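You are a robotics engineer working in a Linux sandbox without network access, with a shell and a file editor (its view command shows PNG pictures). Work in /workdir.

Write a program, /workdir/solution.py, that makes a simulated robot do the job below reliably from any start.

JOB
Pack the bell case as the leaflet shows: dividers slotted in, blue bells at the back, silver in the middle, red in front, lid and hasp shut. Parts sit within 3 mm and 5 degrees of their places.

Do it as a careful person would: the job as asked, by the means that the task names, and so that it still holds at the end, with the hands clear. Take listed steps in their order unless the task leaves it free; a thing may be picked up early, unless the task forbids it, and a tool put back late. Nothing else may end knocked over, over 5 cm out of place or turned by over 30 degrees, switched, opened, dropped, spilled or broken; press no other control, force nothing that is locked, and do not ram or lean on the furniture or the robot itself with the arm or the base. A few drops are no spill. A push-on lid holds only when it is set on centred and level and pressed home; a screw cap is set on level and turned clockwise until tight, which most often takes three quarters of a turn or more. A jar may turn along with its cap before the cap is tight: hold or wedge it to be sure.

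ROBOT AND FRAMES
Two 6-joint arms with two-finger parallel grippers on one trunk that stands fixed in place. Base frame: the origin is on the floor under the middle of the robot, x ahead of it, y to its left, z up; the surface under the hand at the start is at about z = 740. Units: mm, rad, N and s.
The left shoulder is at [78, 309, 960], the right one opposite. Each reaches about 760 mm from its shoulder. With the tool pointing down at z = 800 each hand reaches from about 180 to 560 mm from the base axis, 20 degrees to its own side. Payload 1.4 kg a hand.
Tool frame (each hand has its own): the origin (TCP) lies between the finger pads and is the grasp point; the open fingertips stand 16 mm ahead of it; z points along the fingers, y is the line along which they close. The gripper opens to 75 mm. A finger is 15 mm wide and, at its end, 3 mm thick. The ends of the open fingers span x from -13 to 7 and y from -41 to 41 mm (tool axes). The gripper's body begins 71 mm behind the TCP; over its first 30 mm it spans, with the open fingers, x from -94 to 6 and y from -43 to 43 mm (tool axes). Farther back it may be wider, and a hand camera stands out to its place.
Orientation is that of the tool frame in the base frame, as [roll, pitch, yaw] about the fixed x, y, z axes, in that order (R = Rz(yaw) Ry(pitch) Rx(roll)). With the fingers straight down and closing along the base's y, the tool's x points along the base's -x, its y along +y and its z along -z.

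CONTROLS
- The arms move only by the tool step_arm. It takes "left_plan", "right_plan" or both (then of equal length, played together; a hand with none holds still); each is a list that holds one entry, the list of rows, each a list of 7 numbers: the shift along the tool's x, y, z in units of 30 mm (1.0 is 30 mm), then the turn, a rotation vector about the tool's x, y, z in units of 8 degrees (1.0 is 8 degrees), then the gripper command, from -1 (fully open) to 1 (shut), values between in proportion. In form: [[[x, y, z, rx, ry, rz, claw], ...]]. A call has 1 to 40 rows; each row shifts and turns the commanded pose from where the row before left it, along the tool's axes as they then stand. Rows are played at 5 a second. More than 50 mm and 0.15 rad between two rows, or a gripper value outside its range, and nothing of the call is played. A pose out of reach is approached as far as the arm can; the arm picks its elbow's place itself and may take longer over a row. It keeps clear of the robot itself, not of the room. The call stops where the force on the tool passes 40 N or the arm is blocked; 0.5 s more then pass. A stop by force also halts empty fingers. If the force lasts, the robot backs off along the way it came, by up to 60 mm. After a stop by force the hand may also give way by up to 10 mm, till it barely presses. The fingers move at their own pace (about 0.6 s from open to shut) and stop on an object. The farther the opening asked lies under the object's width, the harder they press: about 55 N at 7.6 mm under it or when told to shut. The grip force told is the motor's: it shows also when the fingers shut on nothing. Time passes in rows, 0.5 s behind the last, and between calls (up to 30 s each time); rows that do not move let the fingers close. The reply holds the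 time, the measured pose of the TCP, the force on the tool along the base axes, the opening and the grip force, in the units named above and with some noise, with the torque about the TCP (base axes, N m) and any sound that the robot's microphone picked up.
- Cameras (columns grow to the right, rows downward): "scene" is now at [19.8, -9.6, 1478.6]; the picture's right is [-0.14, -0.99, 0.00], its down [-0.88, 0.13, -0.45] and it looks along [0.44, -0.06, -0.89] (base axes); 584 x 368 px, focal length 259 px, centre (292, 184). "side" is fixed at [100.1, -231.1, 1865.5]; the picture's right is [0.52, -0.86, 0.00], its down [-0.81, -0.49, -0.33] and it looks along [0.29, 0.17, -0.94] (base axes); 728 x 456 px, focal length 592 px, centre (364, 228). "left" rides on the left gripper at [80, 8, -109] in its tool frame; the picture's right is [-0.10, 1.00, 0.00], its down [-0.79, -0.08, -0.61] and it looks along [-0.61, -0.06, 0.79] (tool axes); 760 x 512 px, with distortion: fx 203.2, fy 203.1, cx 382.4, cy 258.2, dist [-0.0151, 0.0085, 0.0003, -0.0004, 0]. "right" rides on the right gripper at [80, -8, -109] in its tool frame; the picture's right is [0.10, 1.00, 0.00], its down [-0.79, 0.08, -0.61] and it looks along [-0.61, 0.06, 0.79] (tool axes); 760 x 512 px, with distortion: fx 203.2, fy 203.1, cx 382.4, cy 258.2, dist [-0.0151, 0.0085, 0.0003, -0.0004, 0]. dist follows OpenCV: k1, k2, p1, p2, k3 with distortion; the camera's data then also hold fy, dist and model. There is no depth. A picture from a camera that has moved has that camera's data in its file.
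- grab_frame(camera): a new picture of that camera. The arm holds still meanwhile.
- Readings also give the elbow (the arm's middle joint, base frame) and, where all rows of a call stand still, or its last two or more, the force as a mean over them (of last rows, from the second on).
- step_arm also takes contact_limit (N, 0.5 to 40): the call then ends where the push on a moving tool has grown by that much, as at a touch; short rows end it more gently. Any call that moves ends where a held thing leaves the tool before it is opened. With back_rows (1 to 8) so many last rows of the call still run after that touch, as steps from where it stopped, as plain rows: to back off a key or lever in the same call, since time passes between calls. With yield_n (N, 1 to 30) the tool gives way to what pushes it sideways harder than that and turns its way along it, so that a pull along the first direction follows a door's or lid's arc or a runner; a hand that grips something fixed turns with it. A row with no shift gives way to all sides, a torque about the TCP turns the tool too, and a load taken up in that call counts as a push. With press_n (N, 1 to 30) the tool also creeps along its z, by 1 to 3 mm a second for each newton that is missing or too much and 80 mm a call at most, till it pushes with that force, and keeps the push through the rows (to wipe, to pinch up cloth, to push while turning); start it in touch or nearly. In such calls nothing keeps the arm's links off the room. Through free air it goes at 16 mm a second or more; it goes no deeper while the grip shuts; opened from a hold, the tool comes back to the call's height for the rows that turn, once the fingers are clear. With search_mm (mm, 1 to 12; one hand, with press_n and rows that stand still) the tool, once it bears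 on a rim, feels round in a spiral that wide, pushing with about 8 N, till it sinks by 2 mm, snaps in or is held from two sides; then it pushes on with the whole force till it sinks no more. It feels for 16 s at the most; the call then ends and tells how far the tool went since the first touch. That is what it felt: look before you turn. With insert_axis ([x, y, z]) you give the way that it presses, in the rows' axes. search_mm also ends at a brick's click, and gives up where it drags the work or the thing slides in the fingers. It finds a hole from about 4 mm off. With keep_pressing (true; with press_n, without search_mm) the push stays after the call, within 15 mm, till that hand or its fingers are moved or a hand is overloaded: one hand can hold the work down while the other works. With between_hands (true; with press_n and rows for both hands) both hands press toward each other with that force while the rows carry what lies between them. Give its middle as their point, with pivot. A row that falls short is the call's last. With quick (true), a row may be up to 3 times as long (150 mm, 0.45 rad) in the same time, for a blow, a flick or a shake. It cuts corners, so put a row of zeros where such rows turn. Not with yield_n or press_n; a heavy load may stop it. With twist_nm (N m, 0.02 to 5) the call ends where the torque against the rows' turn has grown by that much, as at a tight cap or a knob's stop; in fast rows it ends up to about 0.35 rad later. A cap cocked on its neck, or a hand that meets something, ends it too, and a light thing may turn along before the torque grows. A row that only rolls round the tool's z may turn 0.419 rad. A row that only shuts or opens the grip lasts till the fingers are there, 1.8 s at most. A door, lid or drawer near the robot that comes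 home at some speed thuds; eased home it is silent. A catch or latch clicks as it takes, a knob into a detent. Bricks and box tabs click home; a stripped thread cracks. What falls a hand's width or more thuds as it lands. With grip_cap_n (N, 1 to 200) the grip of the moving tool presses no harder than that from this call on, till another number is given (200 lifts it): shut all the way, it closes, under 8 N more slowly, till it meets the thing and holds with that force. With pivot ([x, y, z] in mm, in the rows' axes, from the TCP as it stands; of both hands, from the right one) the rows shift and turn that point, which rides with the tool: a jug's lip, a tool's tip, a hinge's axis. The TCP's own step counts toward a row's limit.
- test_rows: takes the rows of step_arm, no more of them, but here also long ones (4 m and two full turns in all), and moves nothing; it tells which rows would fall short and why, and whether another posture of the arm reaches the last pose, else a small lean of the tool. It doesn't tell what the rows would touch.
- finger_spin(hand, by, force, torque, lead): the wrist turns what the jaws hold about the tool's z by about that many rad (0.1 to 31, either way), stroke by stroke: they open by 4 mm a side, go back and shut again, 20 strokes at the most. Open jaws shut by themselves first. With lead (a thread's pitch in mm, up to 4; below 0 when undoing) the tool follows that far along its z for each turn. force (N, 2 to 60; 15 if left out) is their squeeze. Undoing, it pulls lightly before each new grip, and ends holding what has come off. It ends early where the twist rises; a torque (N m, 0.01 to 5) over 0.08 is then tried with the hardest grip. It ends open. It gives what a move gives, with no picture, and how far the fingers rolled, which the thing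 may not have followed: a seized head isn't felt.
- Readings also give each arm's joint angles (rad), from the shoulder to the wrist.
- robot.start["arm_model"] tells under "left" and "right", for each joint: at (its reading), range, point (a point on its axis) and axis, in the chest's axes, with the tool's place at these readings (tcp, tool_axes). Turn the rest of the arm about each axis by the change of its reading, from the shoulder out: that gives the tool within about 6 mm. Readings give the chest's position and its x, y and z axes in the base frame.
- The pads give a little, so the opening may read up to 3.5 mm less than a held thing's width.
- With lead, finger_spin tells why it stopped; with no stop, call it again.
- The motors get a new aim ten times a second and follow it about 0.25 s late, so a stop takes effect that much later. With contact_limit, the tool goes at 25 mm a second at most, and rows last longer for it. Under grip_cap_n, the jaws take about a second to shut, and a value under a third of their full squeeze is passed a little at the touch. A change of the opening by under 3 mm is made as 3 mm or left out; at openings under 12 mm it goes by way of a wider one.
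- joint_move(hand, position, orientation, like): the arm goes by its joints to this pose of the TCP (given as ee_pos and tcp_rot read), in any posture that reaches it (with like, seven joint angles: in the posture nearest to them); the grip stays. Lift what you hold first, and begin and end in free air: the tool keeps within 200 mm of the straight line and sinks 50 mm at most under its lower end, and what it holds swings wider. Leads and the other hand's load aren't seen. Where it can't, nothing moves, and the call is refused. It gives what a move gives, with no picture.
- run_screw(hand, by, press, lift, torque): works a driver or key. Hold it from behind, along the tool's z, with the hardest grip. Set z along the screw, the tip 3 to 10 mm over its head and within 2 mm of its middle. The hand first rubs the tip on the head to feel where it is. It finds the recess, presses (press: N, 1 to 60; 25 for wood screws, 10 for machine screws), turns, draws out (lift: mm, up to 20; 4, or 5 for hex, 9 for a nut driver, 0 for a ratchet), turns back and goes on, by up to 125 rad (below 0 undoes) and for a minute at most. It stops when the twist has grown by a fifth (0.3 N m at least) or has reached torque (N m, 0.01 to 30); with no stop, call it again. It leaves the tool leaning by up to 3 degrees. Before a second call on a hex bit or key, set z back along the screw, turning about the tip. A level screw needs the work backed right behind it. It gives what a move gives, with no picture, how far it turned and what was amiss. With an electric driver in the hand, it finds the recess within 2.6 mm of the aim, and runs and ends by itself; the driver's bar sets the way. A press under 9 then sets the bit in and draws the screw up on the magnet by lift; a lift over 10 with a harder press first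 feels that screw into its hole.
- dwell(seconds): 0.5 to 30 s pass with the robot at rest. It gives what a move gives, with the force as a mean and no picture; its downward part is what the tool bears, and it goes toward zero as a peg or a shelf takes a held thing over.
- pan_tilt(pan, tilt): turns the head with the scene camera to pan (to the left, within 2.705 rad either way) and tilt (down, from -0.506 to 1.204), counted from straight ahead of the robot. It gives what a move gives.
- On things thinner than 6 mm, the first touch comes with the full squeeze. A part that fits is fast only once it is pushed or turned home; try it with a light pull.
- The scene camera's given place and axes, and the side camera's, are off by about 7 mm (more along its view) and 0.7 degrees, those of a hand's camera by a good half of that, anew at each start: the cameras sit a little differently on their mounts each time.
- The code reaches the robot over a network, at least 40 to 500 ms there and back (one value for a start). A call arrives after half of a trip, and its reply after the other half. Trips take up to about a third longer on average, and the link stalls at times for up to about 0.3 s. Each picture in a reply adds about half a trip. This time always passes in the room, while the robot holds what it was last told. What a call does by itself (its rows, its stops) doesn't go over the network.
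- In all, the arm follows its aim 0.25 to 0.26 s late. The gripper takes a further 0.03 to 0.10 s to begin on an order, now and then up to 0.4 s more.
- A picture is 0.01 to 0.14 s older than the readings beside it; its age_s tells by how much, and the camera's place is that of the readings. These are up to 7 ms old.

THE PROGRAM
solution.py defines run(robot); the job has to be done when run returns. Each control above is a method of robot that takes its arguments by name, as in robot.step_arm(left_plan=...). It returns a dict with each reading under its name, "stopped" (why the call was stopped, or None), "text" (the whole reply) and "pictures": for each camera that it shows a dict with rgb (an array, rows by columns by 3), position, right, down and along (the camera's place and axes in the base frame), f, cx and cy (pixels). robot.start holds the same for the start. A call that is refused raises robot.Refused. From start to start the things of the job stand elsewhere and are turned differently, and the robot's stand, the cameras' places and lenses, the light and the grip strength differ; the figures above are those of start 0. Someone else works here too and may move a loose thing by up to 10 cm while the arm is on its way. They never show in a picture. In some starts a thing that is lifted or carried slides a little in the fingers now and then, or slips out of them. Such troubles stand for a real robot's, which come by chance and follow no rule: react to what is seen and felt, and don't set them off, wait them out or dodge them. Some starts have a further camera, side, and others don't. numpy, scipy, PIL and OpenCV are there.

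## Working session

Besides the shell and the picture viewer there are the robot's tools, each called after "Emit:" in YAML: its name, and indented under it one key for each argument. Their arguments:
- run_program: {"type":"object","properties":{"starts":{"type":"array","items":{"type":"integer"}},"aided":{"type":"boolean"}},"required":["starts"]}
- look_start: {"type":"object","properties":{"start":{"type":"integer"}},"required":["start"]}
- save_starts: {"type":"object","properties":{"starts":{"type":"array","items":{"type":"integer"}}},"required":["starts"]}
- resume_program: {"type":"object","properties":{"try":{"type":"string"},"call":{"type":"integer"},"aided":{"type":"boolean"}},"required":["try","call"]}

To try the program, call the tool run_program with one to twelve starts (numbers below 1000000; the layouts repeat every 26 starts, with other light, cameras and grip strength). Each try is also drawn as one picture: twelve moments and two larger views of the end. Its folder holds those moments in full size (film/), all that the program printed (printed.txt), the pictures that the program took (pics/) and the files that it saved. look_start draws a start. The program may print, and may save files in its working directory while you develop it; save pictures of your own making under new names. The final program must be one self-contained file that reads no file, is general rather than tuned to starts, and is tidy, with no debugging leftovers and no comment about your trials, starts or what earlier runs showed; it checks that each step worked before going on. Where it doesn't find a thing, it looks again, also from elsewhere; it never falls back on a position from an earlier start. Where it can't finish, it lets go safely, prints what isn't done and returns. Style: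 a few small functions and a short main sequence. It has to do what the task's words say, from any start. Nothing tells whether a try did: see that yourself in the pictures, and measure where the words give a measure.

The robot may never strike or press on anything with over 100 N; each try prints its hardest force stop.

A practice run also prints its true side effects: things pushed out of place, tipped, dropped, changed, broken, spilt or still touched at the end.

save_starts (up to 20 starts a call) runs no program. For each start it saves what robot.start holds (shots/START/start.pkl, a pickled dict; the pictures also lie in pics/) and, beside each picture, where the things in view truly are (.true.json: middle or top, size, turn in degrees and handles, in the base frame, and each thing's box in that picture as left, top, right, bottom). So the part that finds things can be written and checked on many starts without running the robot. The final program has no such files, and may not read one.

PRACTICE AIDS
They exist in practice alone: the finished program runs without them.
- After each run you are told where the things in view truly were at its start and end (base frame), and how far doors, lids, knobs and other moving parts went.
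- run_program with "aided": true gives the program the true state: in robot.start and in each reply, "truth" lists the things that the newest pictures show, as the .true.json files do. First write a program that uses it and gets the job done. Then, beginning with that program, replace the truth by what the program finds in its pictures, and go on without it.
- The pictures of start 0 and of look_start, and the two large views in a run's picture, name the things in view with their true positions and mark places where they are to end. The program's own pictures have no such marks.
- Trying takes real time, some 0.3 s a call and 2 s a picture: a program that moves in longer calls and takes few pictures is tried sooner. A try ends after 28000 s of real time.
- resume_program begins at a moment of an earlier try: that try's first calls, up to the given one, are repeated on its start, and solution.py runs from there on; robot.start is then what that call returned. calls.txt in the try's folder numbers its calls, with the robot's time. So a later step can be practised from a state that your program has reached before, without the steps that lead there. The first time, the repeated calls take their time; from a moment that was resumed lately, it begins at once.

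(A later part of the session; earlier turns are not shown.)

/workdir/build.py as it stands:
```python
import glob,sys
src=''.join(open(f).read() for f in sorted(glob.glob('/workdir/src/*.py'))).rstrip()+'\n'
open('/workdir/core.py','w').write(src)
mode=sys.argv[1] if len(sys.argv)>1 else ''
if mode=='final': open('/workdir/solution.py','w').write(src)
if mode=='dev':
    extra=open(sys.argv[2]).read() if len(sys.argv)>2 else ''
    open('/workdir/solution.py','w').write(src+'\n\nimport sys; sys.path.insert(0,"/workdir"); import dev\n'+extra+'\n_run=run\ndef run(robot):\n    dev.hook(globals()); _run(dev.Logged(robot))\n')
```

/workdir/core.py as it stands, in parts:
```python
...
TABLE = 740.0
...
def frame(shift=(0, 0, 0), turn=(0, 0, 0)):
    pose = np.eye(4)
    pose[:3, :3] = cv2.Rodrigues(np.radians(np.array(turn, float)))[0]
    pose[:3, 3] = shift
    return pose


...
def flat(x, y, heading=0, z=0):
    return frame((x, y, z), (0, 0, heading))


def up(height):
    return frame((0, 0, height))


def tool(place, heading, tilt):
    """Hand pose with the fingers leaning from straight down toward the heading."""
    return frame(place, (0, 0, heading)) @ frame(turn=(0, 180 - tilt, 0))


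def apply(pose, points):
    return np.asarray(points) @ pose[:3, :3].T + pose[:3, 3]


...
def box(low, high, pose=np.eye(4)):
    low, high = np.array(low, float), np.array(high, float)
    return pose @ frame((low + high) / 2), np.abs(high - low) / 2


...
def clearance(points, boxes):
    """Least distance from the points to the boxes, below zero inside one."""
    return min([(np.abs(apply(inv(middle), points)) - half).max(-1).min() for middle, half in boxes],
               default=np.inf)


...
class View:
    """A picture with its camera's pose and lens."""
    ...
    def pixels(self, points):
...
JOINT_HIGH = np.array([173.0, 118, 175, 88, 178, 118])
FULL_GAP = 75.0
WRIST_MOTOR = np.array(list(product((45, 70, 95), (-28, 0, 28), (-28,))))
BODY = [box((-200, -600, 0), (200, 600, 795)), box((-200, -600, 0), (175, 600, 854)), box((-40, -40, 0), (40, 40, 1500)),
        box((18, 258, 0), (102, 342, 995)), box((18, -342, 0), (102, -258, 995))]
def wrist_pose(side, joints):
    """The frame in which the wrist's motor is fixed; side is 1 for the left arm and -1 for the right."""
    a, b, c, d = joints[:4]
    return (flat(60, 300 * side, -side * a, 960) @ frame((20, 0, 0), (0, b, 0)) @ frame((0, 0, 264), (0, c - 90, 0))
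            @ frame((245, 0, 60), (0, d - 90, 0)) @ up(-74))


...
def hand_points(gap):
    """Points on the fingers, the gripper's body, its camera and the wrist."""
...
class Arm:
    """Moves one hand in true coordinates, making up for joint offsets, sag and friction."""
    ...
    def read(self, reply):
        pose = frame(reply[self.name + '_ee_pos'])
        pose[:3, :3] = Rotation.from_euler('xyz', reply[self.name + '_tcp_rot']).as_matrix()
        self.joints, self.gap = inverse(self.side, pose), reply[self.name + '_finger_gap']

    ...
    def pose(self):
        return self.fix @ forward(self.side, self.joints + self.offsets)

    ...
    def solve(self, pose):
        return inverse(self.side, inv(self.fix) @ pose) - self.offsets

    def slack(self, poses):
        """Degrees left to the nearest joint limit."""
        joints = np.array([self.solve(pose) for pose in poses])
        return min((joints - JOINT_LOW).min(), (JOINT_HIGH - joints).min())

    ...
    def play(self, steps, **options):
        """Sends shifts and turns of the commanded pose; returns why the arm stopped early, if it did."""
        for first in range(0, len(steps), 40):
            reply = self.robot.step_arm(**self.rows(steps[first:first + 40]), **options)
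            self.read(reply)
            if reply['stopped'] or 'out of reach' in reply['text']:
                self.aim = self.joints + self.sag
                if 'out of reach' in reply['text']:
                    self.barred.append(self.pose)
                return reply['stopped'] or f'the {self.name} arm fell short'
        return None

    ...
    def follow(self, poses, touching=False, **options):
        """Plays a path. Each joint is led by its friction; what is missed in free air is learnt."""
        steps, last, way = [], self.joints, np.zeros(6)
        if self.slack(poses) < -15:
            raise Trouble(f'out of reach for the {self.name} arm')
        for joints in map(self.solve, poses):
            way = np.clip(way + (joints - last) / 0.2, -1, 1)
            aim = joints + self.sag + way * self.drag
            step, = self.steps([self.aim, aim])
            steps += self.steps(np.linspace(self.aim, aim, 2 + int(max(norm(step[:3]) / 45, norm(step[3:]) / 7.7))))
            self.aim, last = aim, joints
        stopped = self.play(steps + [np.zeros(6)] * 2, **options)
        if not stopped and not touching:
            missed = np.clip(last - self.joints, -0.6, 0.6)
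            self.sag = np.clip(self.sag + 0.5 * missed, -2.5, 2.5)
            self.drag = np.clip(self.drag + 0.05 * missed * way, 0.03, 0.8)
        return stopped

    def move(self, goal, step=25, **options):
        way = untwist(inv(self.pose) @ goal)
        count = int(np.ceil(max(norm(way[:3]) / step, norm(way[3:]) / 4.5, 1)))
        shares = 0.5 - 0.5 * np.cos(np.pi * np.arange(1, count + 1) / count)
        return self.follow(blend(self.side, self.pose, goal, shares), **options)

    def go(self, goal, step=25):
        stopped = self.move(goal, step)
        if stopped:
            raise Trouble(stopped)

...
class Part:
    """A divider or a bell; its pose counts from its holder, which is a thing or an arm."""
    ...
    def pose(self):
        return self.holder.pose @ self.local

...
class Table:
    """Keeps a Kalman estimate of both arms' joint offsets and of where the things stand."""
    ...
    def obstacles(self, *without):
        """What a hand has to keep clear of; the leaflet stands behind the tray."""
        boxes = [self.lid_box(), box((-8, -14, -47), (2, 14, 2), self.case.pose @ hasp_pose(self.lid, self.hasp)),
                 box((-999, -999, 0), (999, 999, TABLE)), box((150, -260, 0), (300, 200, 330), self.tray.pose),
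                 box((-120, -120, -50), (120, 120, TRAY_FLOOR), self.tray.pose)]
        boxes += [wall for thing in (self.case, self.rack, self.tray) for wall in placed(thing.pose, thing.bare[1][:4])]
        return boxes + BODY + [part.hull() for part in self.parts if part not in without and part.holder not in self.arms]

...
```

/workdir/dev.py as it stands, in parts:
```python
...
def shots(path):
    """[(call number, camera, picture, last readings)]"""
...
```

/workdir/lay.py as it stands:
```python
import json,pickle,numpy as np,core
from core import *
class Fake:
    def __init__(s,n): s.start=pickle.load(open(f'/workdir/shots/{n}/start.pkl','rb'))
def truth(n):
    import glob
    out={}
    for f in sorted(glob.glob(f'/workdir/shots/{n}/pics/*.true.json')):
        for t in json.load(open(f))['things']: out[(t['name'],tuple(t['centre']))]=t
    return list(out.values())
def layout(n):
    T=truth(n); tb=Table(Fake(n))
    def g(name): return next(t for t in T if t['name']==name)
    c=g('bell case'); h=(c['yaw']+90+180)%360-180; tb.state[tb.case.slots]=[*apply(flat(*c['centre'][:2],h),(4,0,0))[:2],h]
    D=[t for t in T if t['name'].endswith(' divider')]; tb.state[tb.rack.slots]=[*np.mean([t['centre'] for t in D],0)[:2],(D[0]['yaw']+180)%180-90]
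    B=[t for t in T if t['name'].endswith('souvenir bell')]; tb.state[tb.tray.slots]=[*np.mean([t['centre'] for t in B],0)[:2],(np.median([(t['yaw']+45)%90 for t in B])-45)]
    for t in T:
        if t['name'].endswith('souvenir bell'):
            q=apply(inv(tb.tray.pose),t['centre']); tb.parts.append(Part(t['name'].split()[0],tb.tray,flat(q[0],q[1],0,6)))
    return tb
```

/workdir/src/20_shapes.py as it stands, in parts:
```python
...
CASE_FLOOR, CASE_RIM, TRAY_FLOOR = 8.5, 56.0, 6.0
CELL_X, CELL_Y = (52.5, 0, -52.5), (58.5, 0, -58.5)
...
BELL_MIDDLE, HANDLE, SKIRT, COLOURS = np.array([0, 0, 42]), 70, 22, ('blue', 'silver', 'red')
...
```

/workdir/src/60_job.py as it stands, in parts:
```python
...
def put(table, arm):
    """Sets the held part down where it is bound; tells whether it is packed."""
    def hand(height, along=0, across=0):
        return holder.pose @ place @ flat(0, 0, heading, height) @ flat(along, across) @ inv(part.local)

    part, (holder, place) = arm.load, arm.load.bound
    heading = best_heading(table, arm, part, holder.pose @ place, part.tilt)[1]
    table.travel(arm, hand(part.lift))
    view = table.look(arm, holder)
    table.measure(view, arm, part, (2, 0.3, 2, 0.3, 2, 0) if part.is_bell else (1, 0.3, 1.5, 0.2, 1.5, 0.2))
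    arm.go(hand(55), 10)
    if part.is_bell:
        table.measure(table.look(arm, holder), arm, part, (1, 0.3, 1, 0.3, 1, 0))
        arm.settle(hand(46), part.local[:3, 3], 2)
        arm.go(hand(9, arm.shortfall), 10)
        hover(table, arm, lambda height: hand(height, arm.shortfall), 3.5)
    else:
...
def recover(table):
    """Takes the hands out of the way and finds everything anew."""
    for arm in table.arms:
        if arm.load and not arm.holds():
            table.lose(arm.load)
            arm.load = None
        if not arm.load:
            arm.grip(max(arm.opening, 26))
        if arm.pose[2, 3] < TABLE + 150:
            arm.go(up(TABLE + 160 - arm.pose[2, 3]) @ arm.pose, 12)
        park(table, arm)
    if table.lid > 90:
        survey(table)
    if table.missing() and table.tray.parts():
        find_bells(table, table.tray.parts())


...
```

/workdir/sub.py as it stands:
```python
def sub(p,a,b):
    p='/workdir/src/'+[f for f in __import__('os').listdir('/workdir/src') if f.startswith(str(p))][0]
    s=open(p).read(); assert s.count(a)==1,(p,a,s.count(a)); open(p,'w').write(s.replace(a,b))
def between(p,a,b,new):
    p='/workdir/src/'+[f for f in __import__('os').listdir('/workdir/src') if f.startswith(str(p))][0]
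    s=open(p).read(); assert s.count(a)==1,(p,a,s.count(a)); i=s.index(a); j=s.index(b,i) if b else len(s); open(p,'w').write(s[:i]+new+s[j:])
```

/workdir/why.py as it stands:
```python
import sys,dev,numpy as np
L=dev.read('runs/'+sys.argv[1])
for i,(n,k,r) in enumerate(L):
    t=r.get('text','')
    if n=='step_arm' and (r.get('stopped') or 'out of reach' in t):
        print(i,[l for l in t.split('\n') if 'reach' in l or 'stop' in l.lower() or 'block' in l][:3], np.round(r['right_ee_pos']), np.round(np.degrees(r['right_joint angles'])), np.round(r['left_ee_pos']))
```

```bash
cd /workdir && for s in 19 17 9 10; do echo == $s; grep -v " colour \| bell [bsr]\| spot " runs/029_start$s/notes.txt | awk '$1>=14' | head -22 | cut -c1-140; python3 why.py 029_start$s | head -2 | cut -c1-400; done
```

```text
== 19
 15 calibrate 0.80 [ 1.7  3.8 -1.9 -0.1  0.1 -0.2]
 15 travel left 1 33.35 15
 17 look left rack 0.63 [  3.2 -14.0  12.1   1.5   5.9  -1.6] 17.02
 17 travel left 1 49.47 15
 19 look left case 0.69 [-24.1   6.2   7.2  -0.8   0.3  -0.9] 18.50
 19 plan left -6.77 180 35
 19 travel left 1 -1.54 -3.54
 20 TROUBLE the left arm fell short
 21 TROUBLE out of reach for the left arm
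 22 TROUBLE out of reach for the left arm
 23 TROUBLE out of reach for the left arm
 24 TROUBLE out of reach for the left arm
 25 TROUBLE out of reach for the left arm
 25 travel left 1 1.81 -0.19
20 ['left hand out of reach, approached as far as the arm can: row 19 (row 19: joint 4 at its end (1 is at the shoulder); short by 4.0 mm and 0.017 rad)'] [ 240. -485.  962.] [-38.   4.   0. 105.  71.  92. -41.] [521. 383. 846.]
== 17
 15 calibrate 0.80 [ 1.4 -3.2  2.3 -0.0  0.2 -0.3]
 15 travel left 1 33.70 15
 17 look left rack 0.65 [-25.2  -0.2   7.9   2.8  -1.9   1.9] 7.50
 17 travel left 1 53.09 15
 19 look left case 0.64 [-10.9  13.4   6.9   0.6   1.0   1.0] 8.81
 19 plan left -12.10 180 42
 19 travel left 1 10.14 8.14
 21 look left rack 0.56 [-2.6  0.9 -7.6 -0.1 -0.5 -0.7] 20.52
 21 measure long 0.47 [ 0.0 -0.0  0.0  0.0  0.0  0.0]
 23 look left rack 0.58 [-0.3 -0.4 -0.2  0.1 -0.3 -0.1] 1.56
 23 measure long 0.59 [ 0.1  0.0  0.0  0.0  0.0 -0.0]
 27 grip 1.50 [ 0.5 -0.7  0.2  0.1 -0.0  0.1]
 28 travel left 1 -4.33 -6.33
 29 TROUBLE the left arm fell short
 30 TROUBLE the left arm fell short
 31 TROUBLE the left arm fell short
 32 TROUBLE the left arm fell short
 33 TROUBLE the left arm fell short
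 34 TROUBLE the left arm fell short
 34 travel left 1 2.39 0.39
 38 travel left 1 3.25 1.25
29 ['left hand out of reach, approached as far as the arm can: row 35 (row 35: joint 4, 6 at its end (1 is at the shoulder); short by 5.0 mm and 0.035 rad)'] [ 249. -482.  961.] [-38.   4.   0. 105.  70.  89. -39.] [475. 159. 847.]
30 ['left hand out of reach, approached as far as the arm can: row 2 (row 2: joint 4, 6 at its end (1 is at the shoulder); short by 8.0 mm and 0.0 rad)'] [ 249. -482.  961.] [-38.   4.   0. 105.  70.  89. -39.] [474. 160. 856.]
== 9
 15 calibrate 0.82 [ 0.4 -1.1 -6.8  0.0  0.1 -0.0]
 15 travel left 1 33.77 15
 17 look left rack 0.64 [-9.5 15.2  3.1 -1.8 -0.4  0.3] 2.64
 17 travel left 1 48.48 15
 19 look left case 0.75 [ 0.9 -3.7 -1.3  0.5  0.3 -0.3] 4.16
 19 plan left -12.47 0 35
 19 travel left 1 29.86 15
 21 look left rack 0.60 [ 1.4  0.6 -2.4  0.4 -0.9 -0.1] 7.74
 21 measure long 0.68 [-0.1  0.0  0.0  0.0  0.0 -0.1]
 23 look left rack 0.60 [-0.5  0.4 -0.3  0.1 -0.3  0.1] 2.12
 23 measure long 0.81 [0.1 0.0 0.0 0.0 0.0 0.0]
 30 grip 1.50 [ 0.3 -0.1  0.3 -0.4  0.0 -0.3]
 31 travel left 1 -6.42 -6.81
 32 TROUBLE the left arm fell short
 33 travel left 1 2.70 0.70
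 37 travel left 1 -4.81 -6.81
 38 TROUBLE the left arm fell short
 39 travel left 1 2.32 0.32
 43 travel left 1 -4.81 -6.81
 44 TROUBLE the left arm fell short
 45 travel left 1 2.43 0.43
 49 travel left 1 -4.81 -6.81
32 ['left hand out of reach, approached as far as the arm can: row 9 (row 9: joint 6 at its end (1 is at the shoulder); short by 9.0 mm and 0.0 rad)'] [ 241. -480.  962.] [-39.   4.   0. 105.  71.  89. -39.] [458. 221. 850.]
38 ['left hand out of reach, approached as far as the arm can: row 20 (row 20: joint 6 at its end (1 is at the shoulder); short by 10.0 mm and 0.035 rad)'] [ 242. -480.  962.] [-39.   4.   0. 105.  72.  89. -39.] [447. 165. 853.]
== 10
 15 look left case 0.73 [-13.8   1.6   5.6  -0.4   0.8   0.0] 4.49
 15 plan left -7.05 0 15
 15 travel left 1 15.41 15
 17 look left rack 0.55 [-4.8  0.1 -0.6 -0.4 -0.4 -0.4] 14.41
 17 measure long 0.73 [-0.2  0.0  0.0  0.0  0.0 -0.0]
 19 look left rack 0.58 [-1.4  0.4  0.2 -0.1 -0.4 -0.1] 4.96
 19 measure long 0.74 [ 0.0  0.0  0.0  0.0  0.0 -0.0]
 23 grip 1.60 [ 0.4  1.3  2.0 -0.1 -0.2  0.1]
 24 travel left 3 -2.74 -4.74
 28 look left case 0.64 [ 6.9 -7.0  8.2  2.1  1.4 -0.6] 173.84
 28 measure long 0.84 [-0.5  0.2 -0.5 -0.0 -0.2 -0.1]
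 33 look left case 0.67 [-7.1  5.9 -2.0 -0.3 -0.7  0.1] 82.19
 33 hover [ 8.4 -6.1  8.5]
 40 TROUBLE the left arm fell short
 40 TROUBLE out of reach for the left arm
 40 TROUBLE out of reach for the left arm
 40 TROUBLE out of reach for the left arm
 40 TROUBLE out of reach for the left arm
 40 TROUBLE out of reach for the left arm
 40 travel left 3 -18.79 -20.79
 46 travel left 1 12.80 10.80
40 ["left hand out of reach, approached as far as the arm can: row 4 (row 4: the arm can't take that pose from this posture; short by 4.0 mm and 0.0 rad)"] [ 235. -475.  960.] [-37.   6.   0. 104.  75.  92. -41.] [491.  23. 839.]
```

```bash
cd /workdir && cat > x_wrist.py <<'E'
def run(robot):
    table = Table(robot); L,R=table.arms
    for arm in table.arms: arm.go(tool((240, 480 * arm.side, 960), 0, 0))
    L.go(tool((330,300,960),0,0)); 
    R.go(tool((330,-250,1020),40,10)); R.go(tool((400,-20,1100),80,45))
    for x,tilt,h in ((330,0,0),(330,0,80),(400,25,80)):
        L.go(tool((x,280,960),h,tilt))
        robot.grab_frame(camera='right'); robot.grab_frame(camera='scene')
E
python3 build.py dev x_wrist.py
```

```text
(no output)
```

Emit:
run_program:
  starts: [0]

```text
start 0: the program ran to its end; ended at 21 s after 14 calls; force stops 0; side effects: none; picture: runs/030_start0/film.png
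truly, at the start (base frame, mm): bell case middle [443.0, 59.0, 768.0], turned -86.0 degrees; long divider middle [447.0, 333.0, 767.0], turned -101.0 degrees; short divider middle [368.0, 349.0, 767.0], turned -101.0 degrees; long divider middle [407.0, 341.0, 767.0], turned -101.0 degrees; short divider middle [329.0, 357.0, 767.0], turned -101.0 degrees; blue souvenir bell middle [463.0, -222.0, 788.0], turned 93.0 degrees; blue souvenir bell middle [317.0, -305.0, 788.0], turned 93.0 degrees; blue souvenir bell middle [383.0, -151.0, 788.0], turned 93.0 degrees; silver souvenir bell middle [309.0, -156.0, 788.0], turned 93.0 degrees; silver souvenir bell middle [467.0, -297.0, 788.0], turned 93.0 degrees; silver souvenir bell middle [388.0, -226.0, 788.0], turned 93.0 degrees; red souvenir bell middle [403.0, -311.0, 788.0], turned -112.0 degrees; red souvenir bell middle [458.0, -147.0, 788.0], turned 93.0 degrees; red souvenir bell middle [313.0, -231.0, 788.0], turned 93.0 degrees; divider tray middle [388.0, 345.0, 753.0], turned -101.0 degrees; souvenir bell tray middle [388.0, -226.0, 747.0], turned -87.0 degrees
truly, at the end (base frame, mm): bell case middle [443.0, 59.0, 768.0], turned -86.0 degrees; long divider middle [447.0, 333.0, 767.0], turned -101.0 degrees; short divider middle [368.0, 349.0, 767.0], turned -101.0 degrees; long divider middle [407.0, 341.0, 767.0], turned -101.0 degrees; short divider middle [329.0, 357.0, 767.0], turned -101.0 degrees; blue souvenir bell middle [463.0, -222.0, 788.0], turned 93.0 degrees; blue souvenir bell middle [317.0, -305.0, 788.0], turned 93.0 degrees; blue souvenir bell middle [383.0, -151.0, 788.0], turned 93.0 degrees; silver souvenir bell middle [309.0, -156.0, 788.0], turned 93.0 degrees; silver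 souvenir bell middle [467.0, -297.0, 788.0], turned 93.0 degrees; silver souvenir bell middle [388.0, -226.0, 788.0], turned 93.0 degrees; red souvenir bell middle [403.0, -311.0, 788.0], turned -112.0 degrees; red souvenir bell middle [458.0, -147.0, 788.0], turned 93.0 degrees; red souvenir bell middle [313.0, -231.0, 788.0], turned 93.0 degrees; divider tray middle [388.0, 345.0, 753.0], turned -101.0 degrees; brass hasp middle [577.0, 69.0, 991.0], turned to 80.0 degrees (shut 0.0, open 100.0)
truly, parts that move: brass hasp turns from 0 (shut) to 100 (open) degrees: 80 at the start, 80 to 80 on the way, 80 at the end
```

```bash
cd /workdir && python3 - <<'E'
import dev,numpy as np,cv2
from core import *
out=[]
for i,c,p,r in dev.shots('runs/030_start0'):
    if c!='right': continue
    v=View(p); K=4
    im=cv2.resize((np.clip((np.array(p['rgb'])/255.)**0.55,0,1)*255).astype(np.uint8)[...,::-1],None,fx=K,fy=K,interpolation=cv2.INTER_CUBIC)
    j=np.degrees(r['left_joint angles'])[[0,1,3,4,5,6]]; W=wrist_pose(1,j); print(j.round(),apply(inv(W),v.pose[:3,3]).round())
    for q in list(product((-40,0,40,80),(0,),(-30,0,30)))+[(0,0,74)]:
        u=(v.pixels(apply(W,[q]))[0]+.5)*K; cv2.circle(im,tuple(u.astype(int)),3,(0,0,255) if q[0] else (0,255,0),-1)
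    c=((v.pixels(W[None,:3,3])[0]+.5)*K).astype(int); pad=cv2.copyMakeBorder(im,600,600,600,600,cv2.BORDER_CONSTANT); out.append(pad[c[1]+250:c[1]+1100,c[0]+300:c[0]+950])
cv2.imwrite('v/wrist.png',np.hstack(out))
E
```

```text
[  3.   9. 100.  72.  90.   3.] [  38. -431.   -3.]
[ -5.   2. 107.  71.  90.  75.] [   6. -477.   -7.]
[  9.  14.  92.  73. 115.  89.] [  52. -396.  -10.]
```

View /workdir/v/wrist.png

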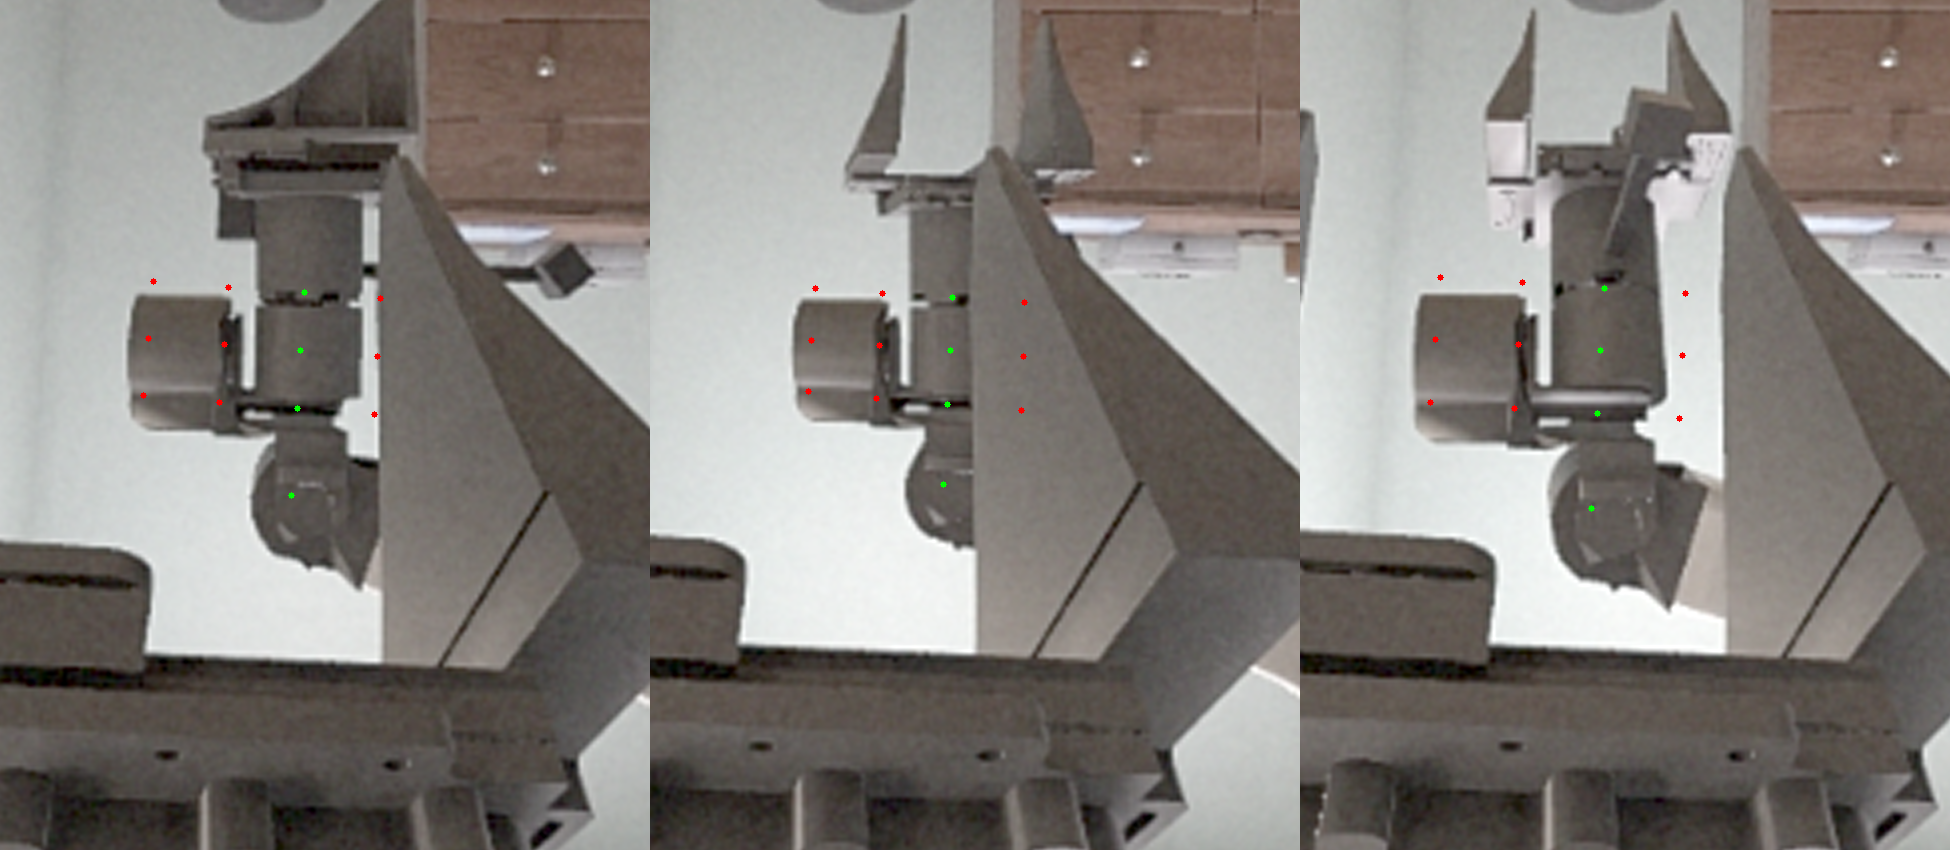

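```bash
cd /workdir && cat ov.py | head -40; python3 - <<'E'
import dev,numpy as np
from core import *
np.set_printoptions(suppress=True,precision=1,linewidth=200)
L=dev.read('runs/029_start10')
for i in range(23,42):
    n,k,r=L[i]
    if 'left_ee_pos' in r and n!='grab_frame': print(i,n,len(k.get('left_plan',[[]])[0]),np.round(r['left_ee_pos']),np.round(np.degrees(r['left_joint angles']))[[0,1,3,4,5,6]],r['left_force'],r['stopped'])
    elif n=='grab_frame': print(i,[(t['name'],t['centre'],t.get('yaw')) for t in r['truth'] if 'case' in t['name']])
E
for s in 0 13; do grep -E " plan | down | put (long|short)|hover" runs/029_start$s/notes.txt | head -42 | cut -c1-100; done
```

```text
"""replays a run with core.py and draws the fitted edges: ov.py rundir call,call,... [crop] [scale]"""
import sys,dev,core,ba,numpy as np,cv2,importlib.util
d=sys.argv[1]; want=[int(x) for x in sys.argv[2].split(',')]; crop=tuple(map(int,sys.argv[3].split(','))) if len(sys.argv)>3 else (200,60,560,330); sc=int(sys.argv[4]) if len(sys.argv)>4 else 2
sp=importlib.util.spec_from_file_location('sol',d+'/solution.py'); S=importlib.util.module_from_spec(sp); sp.loader.exec_module(S)
R=dev.Replay(d); ims={}; of=S.fit
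def fit(view,shape,pose_at,size,blocks,*a,**k):
    x,q=of(view,shape,pose_at,size,blocks,*a,**k)
    if R.n in want:
        T=pose_at(x); e,own=shape(S.apply(S.inv(T),view.pose[:3,3])); P=S.apply(T,e[:,0]); P=P[view.shows(P,S.placed(T,own)+list(blocks))]
        class V: rgb=next(iter(R.L[R.n][2]['pictures'].values()))['rgb']
        first=R.n not in ims
        ims[R.n]=ba.overlay(V,view.pixels(P),None,sc,(0,255,0) if first else (0,255,255),ims.get(R.n),1.4)
    return x,q
S.fit=fit
def note(*w):
    if R.n>max(want): raise IndexError
S.note=note
R._last={"text":"","left_force":0,"right_force":0}
try: S._run(R)
except IndexError: pass
ba.save('v/a.png',[ims[n][crop[1]*sc:crop[3]*sc,crop[0]*sc:crop[2]*sc] for n in want if n in ims],2 if len(want)<5 else 3)
23 step_arm 3 [517. 257. 780.] [  5.  55.  69.  58. 104.  77.] [-1.5, 0.3, 0.1] None
24 step_arm 9 [517. 256. 841.] [  6.  51.  62.  69. 104.  77.] [0.0, 0.6, -1.2] None
25 step_arm 5 [476. 257. 887.] [  6.  39.  73.  70. 104.  78.] [3.0, -0.3, 0.1] None
26 step_arm 37 [449.  28. 887.] [ 35.  52.  50.  72.  79. -47.] [-4.1, 2.2, -1.1] None
27 step_arm 5 [491.  27. 840.] [ 32.  68.  30.  77.  78. -49.] [8.3, -4.8, 1.6] None
28 [('bell case', [454.0, 16.0, 768.0], -82.0), ('bell case lid', [591.0, 34.0, 877.0], None)]
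29 step_arm 4 [482.  29. 830.] [ 32.  66.  35.  74.  78. -49.] [-7.1, 4.5, -1.5] None
30 step_arm 3 [483.  29. 829.] [ 32.  66.  36.  74.  78. -49.] [-1.1, 0.2, 0.3] None
31 step_arm 3 [482.  30. 828.] [ 32.  65.  38.  73.  78. -49.] [-9.4, 4.2, -0.8] None
32 step_arm 3 [482.  31. 829.] [ 32.  65.  37.  73.  78. -49.] [0.8, 0.4, 0.4] None
33 [('bell case', [454.0, 16.0, 768.0], -82.0), ('bell case lid', [591.0, 34.0, 877.0], None)]
34 step_arm 5 [486.  28. 831.] [ 32.  72.  25.  81.  78. -49.] [-2.1, 1.6, 0.4] None
35 step_arm 4 [491.  24. 844.] [ 32.  74.  17.  84.  78. -49.] [-4.8, 3.6, 0.5] None
36 step_arm 4 [488.  25. 836.] [ 32.  75.  17.  84.  78. -49.] [-2.3, 2.2, 1.8] None
37 step_arm 3 [487.  26. 834.] [ 32.  76.  15.  86.  78. -49.] [0.9, -0.3, -0.2] None
38 step_arm 3 [492.  22. 845.] [ 32.  74.  16.  84.  78. -49.] [-3.0, 3.1, 1.1] None
39 step_arm 4 [485.  27. 828.] [ 32.  73.  23.  81.  78. -49.] [7.7, -4.5, 0.2] None
40 step_arm 5 [491.  23. 839.] [ 32.  74.  17.  84.  78. -49.] [2.2, -2.3, 0.0] None
41 step_arm 5 [453.  23. 895.] [ 35.  53.  45.  75.  78. -46.] [-10.9, 8.4, -3.2] None
 15 plan left -4.59 0 25
 31 hover [-1.0  0.4  1.0]
 33 hover [-1.3  0.2  0.4]
 35 hover [-0.6 -0.2  0.5]
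 36 down 32 [ 0.6 -1.2 33.1 -0.2 -0.0 -0.2]
 37 down 15 [ 0.3 -0.4 16.6 -0.1 -0.1  0.2]
 38 down -3 [ 0.4 -0.5  0.4 -0.0 -0.0 -0.2]
 43 put long [0.0 0.0 0.0 0.0 0.0 0.0] 1.50
 43 plan left 12.81 0 15
 61 hover [ 0.5  1.0 -0.4]
 63 hover [ 0.4  1.0 -0.4]
 65 hover [-0.2  0.3 -0.4]
 66 down 32 [-0.5 -0.7 33.6 -0.2  0.0 -0.1]
 67 down 15 [ 0.2 -1.0 15.8 -0.1 -0.1 -0.1]
 68 down -3 [ 0.6 -1.1  2.6  0.0 -0.2 -0.1]
 70 down -10 [-0.2 -0.2  2.1  0.4  0.0  0.1]
 72 down -18 [ 0.2 -0.5  1.3  0.1 -0.1  0.2]
 77 put long [0.0 0.0 0.2 0.0 0.0 0.0] 1.50
 77 plan left 9.86 0 35
 94 hover [1.5 1.1 0.6]
 96 hover [ 0.6 -0.6  1.2]
 97 down 32 [ 0.3  0.2 44.2  0.5 -0.5  0.2]
 99 down 27 [-0.2 -0.6 26.5  0.3  0.1 -0.1]
100 down 15 [-0.4 -0.1 13.7  0.2  0.3 -0.1]
101 down -3 [ 0.1 -0.4  0.3 -0.0 -0.1 -0.0]
106 put short [ 0.0  0.0 -0.1  0.0  0.0  0.0] 1.50
106 plan left 12.61 0 15
126 hover [0.2 1.2 0.7]
130 hover [ 0.8  0.8 -0.1]
132 hover [ 0.5  0.2 -0.1]
133 down 32 [ 0.4  0.5 45.8  0.2 -0.2 -0.3]
135 down 27 [-0.8 -0.6 26.6 -0.2  0.2 -0.1]
136 down 15 [-0.6 -0.6 15.6 -0.3  0.1 -0.1]
137 down -3 [-1.4 -1.1  1.8 -0.6 -0.1 -0.1]
139 down -10 [-0.5 -0.8  1.6 -0.3 -0.0 -0.2]
141 down -18 [ 0.0 -0.8  1.1 -0.1 -0.3 -0.1]
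146 put short [0.0 0.0 0.3 0.0 0.0 0.0] 1.50
146 plan right 3.24 -48 40
146 plan left 8.76 -48 40
171 hover [-0.5 -0.6 -0.8]
174 plan right 8.61 -48 40
199 hover [-1.5 -0.5  1.3]
 19 plan left -9.86 0 15
 35 hover [-0.5 -1.2  2.1]
 37 hover [-1.2 -0.8 -0.1]
 39 hover [-0.8 -1.0 -0.5]
 40 down 32 [ 2.7  3.2 45.5  1.0 -0.4 -0.2]
 42 down 27 [ 2.2  4.0 45.2  1.1 -0.7  0.3]
 44 down 22 [ 2.4  6.0 45.1  1.5 -0.8  0.2]
 50 hover [-0.5 -0.3  0.4]
 51 down 32 [ 1.0  0.5 36.8  0.1 -0.1  0.0]
 52 down 15 [ 0.8  0.5 19.1  0.1 -0.1  0.0]
 53 down -3 [ 0.7  0.3  1.1 -0.1 -0.1  0.1]
 58 put long [0.0 0.0 0.2 0.0 0.0 0.0] 1.50
 58 plan left 13.27 0 5
 70 hover [ 0.1 -0.6  1.1]
 71 down 32 [-0.5 -0.1 32.0 -0.0  0.0 -0.1]
 72 down 15 [ 0.0 -0.2 15.7 -0.1  0.0 -0.1]
 73 down -3 [-0.2  0.2 -0.2 -0.2  0.2  0.0]
 78 put long [ 0.0  0.0 -0.2  0.0  0.0  0.0] 1.50
 78 plan left 13.26 0 15
 94 hover [1.7 1.7 0.2]
 98 hover [ 0.2  0.5 -0.7]
 99 down 32 [-0.1 -0.3 31.6  0.2  0.0 -0.0]
100 down 15 [-0.0 -0.3 14.9  0.1  0.1 -0.0]
101 down -3 [ 0.2 -0.5 -0.4 -0.0 -0.1 -0.1]
106 put short [ 0.0  0.0 -0.2  0.0  0.0  0.0] 1.50
106 plan left 13.03 0 15
120 hover [0.4 1.7 1.5]
130 hover [ 0.2  0.9 -0.4]
131 down 32 [-1.3 -0.6 33.5  0.1  0.0 -0.2]
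132 down 15 [-0.2 -0.5 13.9  0.0 -0.0 -0.1]
133 down -3 [-0.7 -0.4  1.4 -0.1 -0.1 -0.1]
135 down -10 [-0.6 -0.9  1.0 -0.4  0.1 -0.3]
140 put short [0.0 0.0 0.3 0.0 0.0 0.0] 1.50
140 plan right -22.13 0 24
140 plan left 6.19 -48 40
160 hover [-0.7 -0.6 -0.1]
163 plan right 5.81 0 40
163 plan right 5.81 0 40
181 hover [-1.4  0.5 -1.3]
183 hover [-1.5  0.4 -1.0]
187 hover [-1.7  0.2 -0.3]
190 plan right 6.80 36 40
```

```bash
cd /workdir && cat > e3.py <<'E'
from sub import *
sub(40,"WRIST_MOTOR = np.array(list(product((45, 70, 95), (-28, 0, 28), (-28,))))","WRIST_MOTOR = np.array([(x, y, z) for x in (45, 81) for y, z in ((-29, 0), (-20, -20), (0, -29), (20, -20), (29, 0))])")
sub(40,"self.slack(poses) < -15","self.slack(poses[-1:]) < -15")
sub(40,"""                if 'out of reach' in reply['text']:
                    self.barred""","""                if 'out of reach' in reply['text'] or 'forearm' in reply['text']:
                    self.barred""")
sub(60,'''    """Sets the held part down where it is bound; tells whether it is packed."""
    def hand(height, along=0, across=0):
        return holder.pose @ place @ flat(0, 0, heading, height) @ flat(along, across) @ inv(part.local)
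''','''    """Sets the held part down where it is bound; tells whether it is packed.

    A long divider leans toward the robot as far as its slots allow, so that the wrist clears the lid.
    """
    def hand(height, along=0, across=0):
        above = frame((0, 0, height), (-np.clip(height / 11, 1, 3.5) * (part.kind == 'long'), 0, 0))
        return holder.pose @ place @ above @ flat(0, 0, heading) @ flat(along, across) @ inv(part.local)
''')
sub(60,'''        if arm.pose[2, 3] < TABLE + 150:
            arm.go(up(TABLE + 160 - arm.pose[2, 3]) @ arm.pose, 12)
''','''        if arm.pose[2, 3] < TABLE + 150:
            goals = [frame((-back, 0, TABLE + 160 - arm.pose[2, 3])) @ arm.pose for back in (0, 25, 50, 80)]
            arm.move(max(goals, key=lambda goal: min(arm.slack([goal]), 0)), 12)
''')
E
python3 e3.py; python3 build.py; sed -n '/^def put/,/^def pack/p' src/60_job.py | sed -n 22,30p
cat > t7.py <<'E'
"""offline dry run of the whole job: t7.py seed jitter layouts...  (kinematics only; reports the least true room per step)"""
import sys,core
from lay import *
np.set_printoptions(precision=0,suppress=True)
REAL_LOW=np.array([-148.0,-88,25,-88,2,-118]); 
def dry(n,rng,jit):
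    tb=layout(n); moved=''
    if jit:
        th=[tb.case,tb.rack,tb.tray][rng.integers(3) if jit>1 else 0]; old=tb.state.copy()
        while True:
            a=rng.uniform(0,6.28); d=rng.uniform(40,100)*np.array([np.cos(a),np.sin(a)]); tb.state[:]=old; tb.state[th.slots]+=[*d,0]
            pts=apply(th.pose,th.bare[0][:,0]); other=[box((-h,-k,0),(h,k,99),t.pose) for t,h,k in ((tb.case,86,95),(tb.rack,90,100),(tb.tray,120,120)) if t is not th]
            if clearance(pts,other)>10 and pts[:,0].min()>255: break
        moved='%s%s'%(th.name,d)
    tb.parts+=[Part(kind, tb.rack, flat(x, 0, 90, TRAY_FLOOR)) for kind, x in (('long', 60), ('long', 20), ('short', -20), ('short', -60))]
    log=[]; cur=[None]
    def follow(s,poses,touching=False,**o):
        for p in poses:
            j=s.solve(p); sl=min((j-REAL_LOW).min(),(JOINT_HIGH-j).min())
            pts=hand_points(s.opening); far=pts[pts[:,2]<-30]; P=np.r_[apply(p,far),apply(wrist_pose(s.side,j),WRIST_MOTOR+(6,0,0))]
            ob=tb.obstacles(); c=clearance(P,[b for b in ob if not any(b is x for x in BODY)]) if cur[0] not in ('lid',) else 99
            log.append((cur[0],sl,c,clearance(P,BODY),j[2]))
            s.joints=s.aim=j
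    Arm.follow=follow
    Arm.settle=lambda s,goal,*a: follow(s,[goal])
    def grip(s,o,f=200): s.opening=o; s.gap=max(o,25 if f==10 else 0 if cur[0]=='hasp' else 1.5 if cur[0][0] in 'lh' or cur[0].startswith('sh') else 11)
    Arm.grip=grip; Arm.view=lambda s:None; Table.look=lambda *a:None; Table.measure=lambda *a,**k:0.6
    Arm.reaches=lambda s,poses: s.slack(poses)>-3 and clearance(np.concatenate([apply(p,hand_points(0)) for p in poses]),BODY)>-12
    def mh(t,a): t.hasp=80 if not hasattr(t,'seen') else 0; t.seen=1
    core.measure_hasp=mh; plans=[]
    core.note=lambda *w: plans.append((cur[0],w[1][0],w[2],w[4])) if w[0]=='plan' else None
    tb.robot._last={'text':'','left_force':0,'right_force':0}
    for a in tb.arms: a.joints=a.aim=a.solve(tool((240,480*a.side,960),0,0))
    steps=[('long%d'%i,pack,'long',flat(x,0,90,CASE_FLOOR)) for i,x in enumerate((26.25,-26.25))]+[('short%d'%i,pack,'short',flat(0,y,0,CASE_FLOOR)) for i,y in enumerate((-29.25,29.25))]
    steps+=[('%s%d'%(c[:3],i),pack,c,flat(x,y,0,CASE_FLOOR)) for c,x in zip(COLOURS,CELL_X) for i,y in enumerate(CELL_Y)]
    steps+=[('review',review),('lid',close_lid),('hasp',close_hasp),('end',withdraw)]
    out=[]
    for name,f,*a in steps:
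        cur[0]=name
        try: f(tb,*a)
        except Trouble as e: out.append('%s:TROUBLE %s'%(name,e)); break
        m=np.array([l[1:] for l in log if l[0]==name]).min(0)
        if m[0]<2 or m[1]<3 or m[2]<-3 or m[3]<36: out.append('%s[j%.0f c%.0f b%.0f e%.0f]%s'%(name,*m,''.join(' %s%d:%.0f'%(p[1],p[3],p[2]) for p in plans if p[0]==name)))
    print(n,moved,'|',' '.join(out),flush=True)
rng=np.random.default_rng(int(sys.argv[1]))
for n in sys.argv[3:]: dry(int(n),rng,int(sys.argv[2]))
E
export OMP_NUM_THREADS=1; time (python3 t7.py 0 0 $(seq 0 12) > /tmp/a.txt 2>&1 & python3 t7.py 0 0 $(seq 13 25) > /tmp/b.txt 2>&1; wait); cat /tmp/a.txt /tmp/b.txt
```

```text
        slot_in(table, arm, hand)
    expected = inv(holder.pose @ place) @ part.pose
    part.local, part.holder, arm.load = place, holder, None
    arm.grip(24)
    arm.go(up(part.lift) @ arm.pose, 12)
    if not part.is_bell:
        table.travel(arm, part.pose @ flat(0, 70) @ inv(part.pose) @ arm.pose)
    if table.measure(table.look(arm, holder), arm, part, (1.5, 1.5, 0, 0, 0, 0) if part.is_bell else (0, 0, 2, 0, 0, 0)) < 0.25:
        table.lose(part)
0  | blu2[j26 c-1 b18 e52] r40:2 r40:2 lid[j24 c99 b-4 e63]
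1  | long0[j17 c2 b73 e96] l5:4 lid[j26 c99 b-4 e104] hasp[j17 c2 b8 e143]
2  | lid[j17 c99 b-4 e60]
3  | long0[j18 c2 b107 e78] l15:3 lid[j29 c99 b-4 e93]
4  | long0[j17 c2 b78 e50] l5:4 blu2[j17 c3 b22 e67] r24:-23 l40:-1 r24:-23 l40:8
5  | 
6  | long0[j17 c3 b75 e54] l15:4
7  | long0[j17 c2 b68 e92] l15:3 lid[j33 c99 b-4 e95]
8  | long0[j17 c3 b72 e46] l15:3
9  | long0[j17 c2 b74 e80] l5:4 lid[j32 c99 b-4 e91]
10  | 
11  | long0[j17 c1 b95 e53] l5:2
12  | blu2[j17 c3 b17 e65] r24:-23 l40:-20 r24:-23 l40:3
13  | 
14  | long0[j17 c0 b89 e55] l35:1 lid[j17 c99 b-4 e61]
15  | lid[j32 c99 b-4 e83]
16  | 
17  | long0[j17 c2 b78 e65] l5:3
18  | 
19  | long0[j17 c0 b73 e62] l5:2
20  | long0[j17 c2 b91 e47] l5:3 lid[j17 c99 b-4 e76]
21  | lid[j29 c99 b-4 e103] hasp[j17 c2 b-13 e69]
22  | lid[j17 c99 b-4 e69]
23  | lid[j40 c99 b-4 e90]
24  | long0[j17 c1 b73 e91] l5:3 lid[j21 c99 b-4 e110]
25  | lid[j29 c99 b-4 e73]
real	5m19.757s
user	10m2.213s
sys	0m0.300s
```

```bash
cd /workdir
python3 build.py dev
```

```text
(no output)
```

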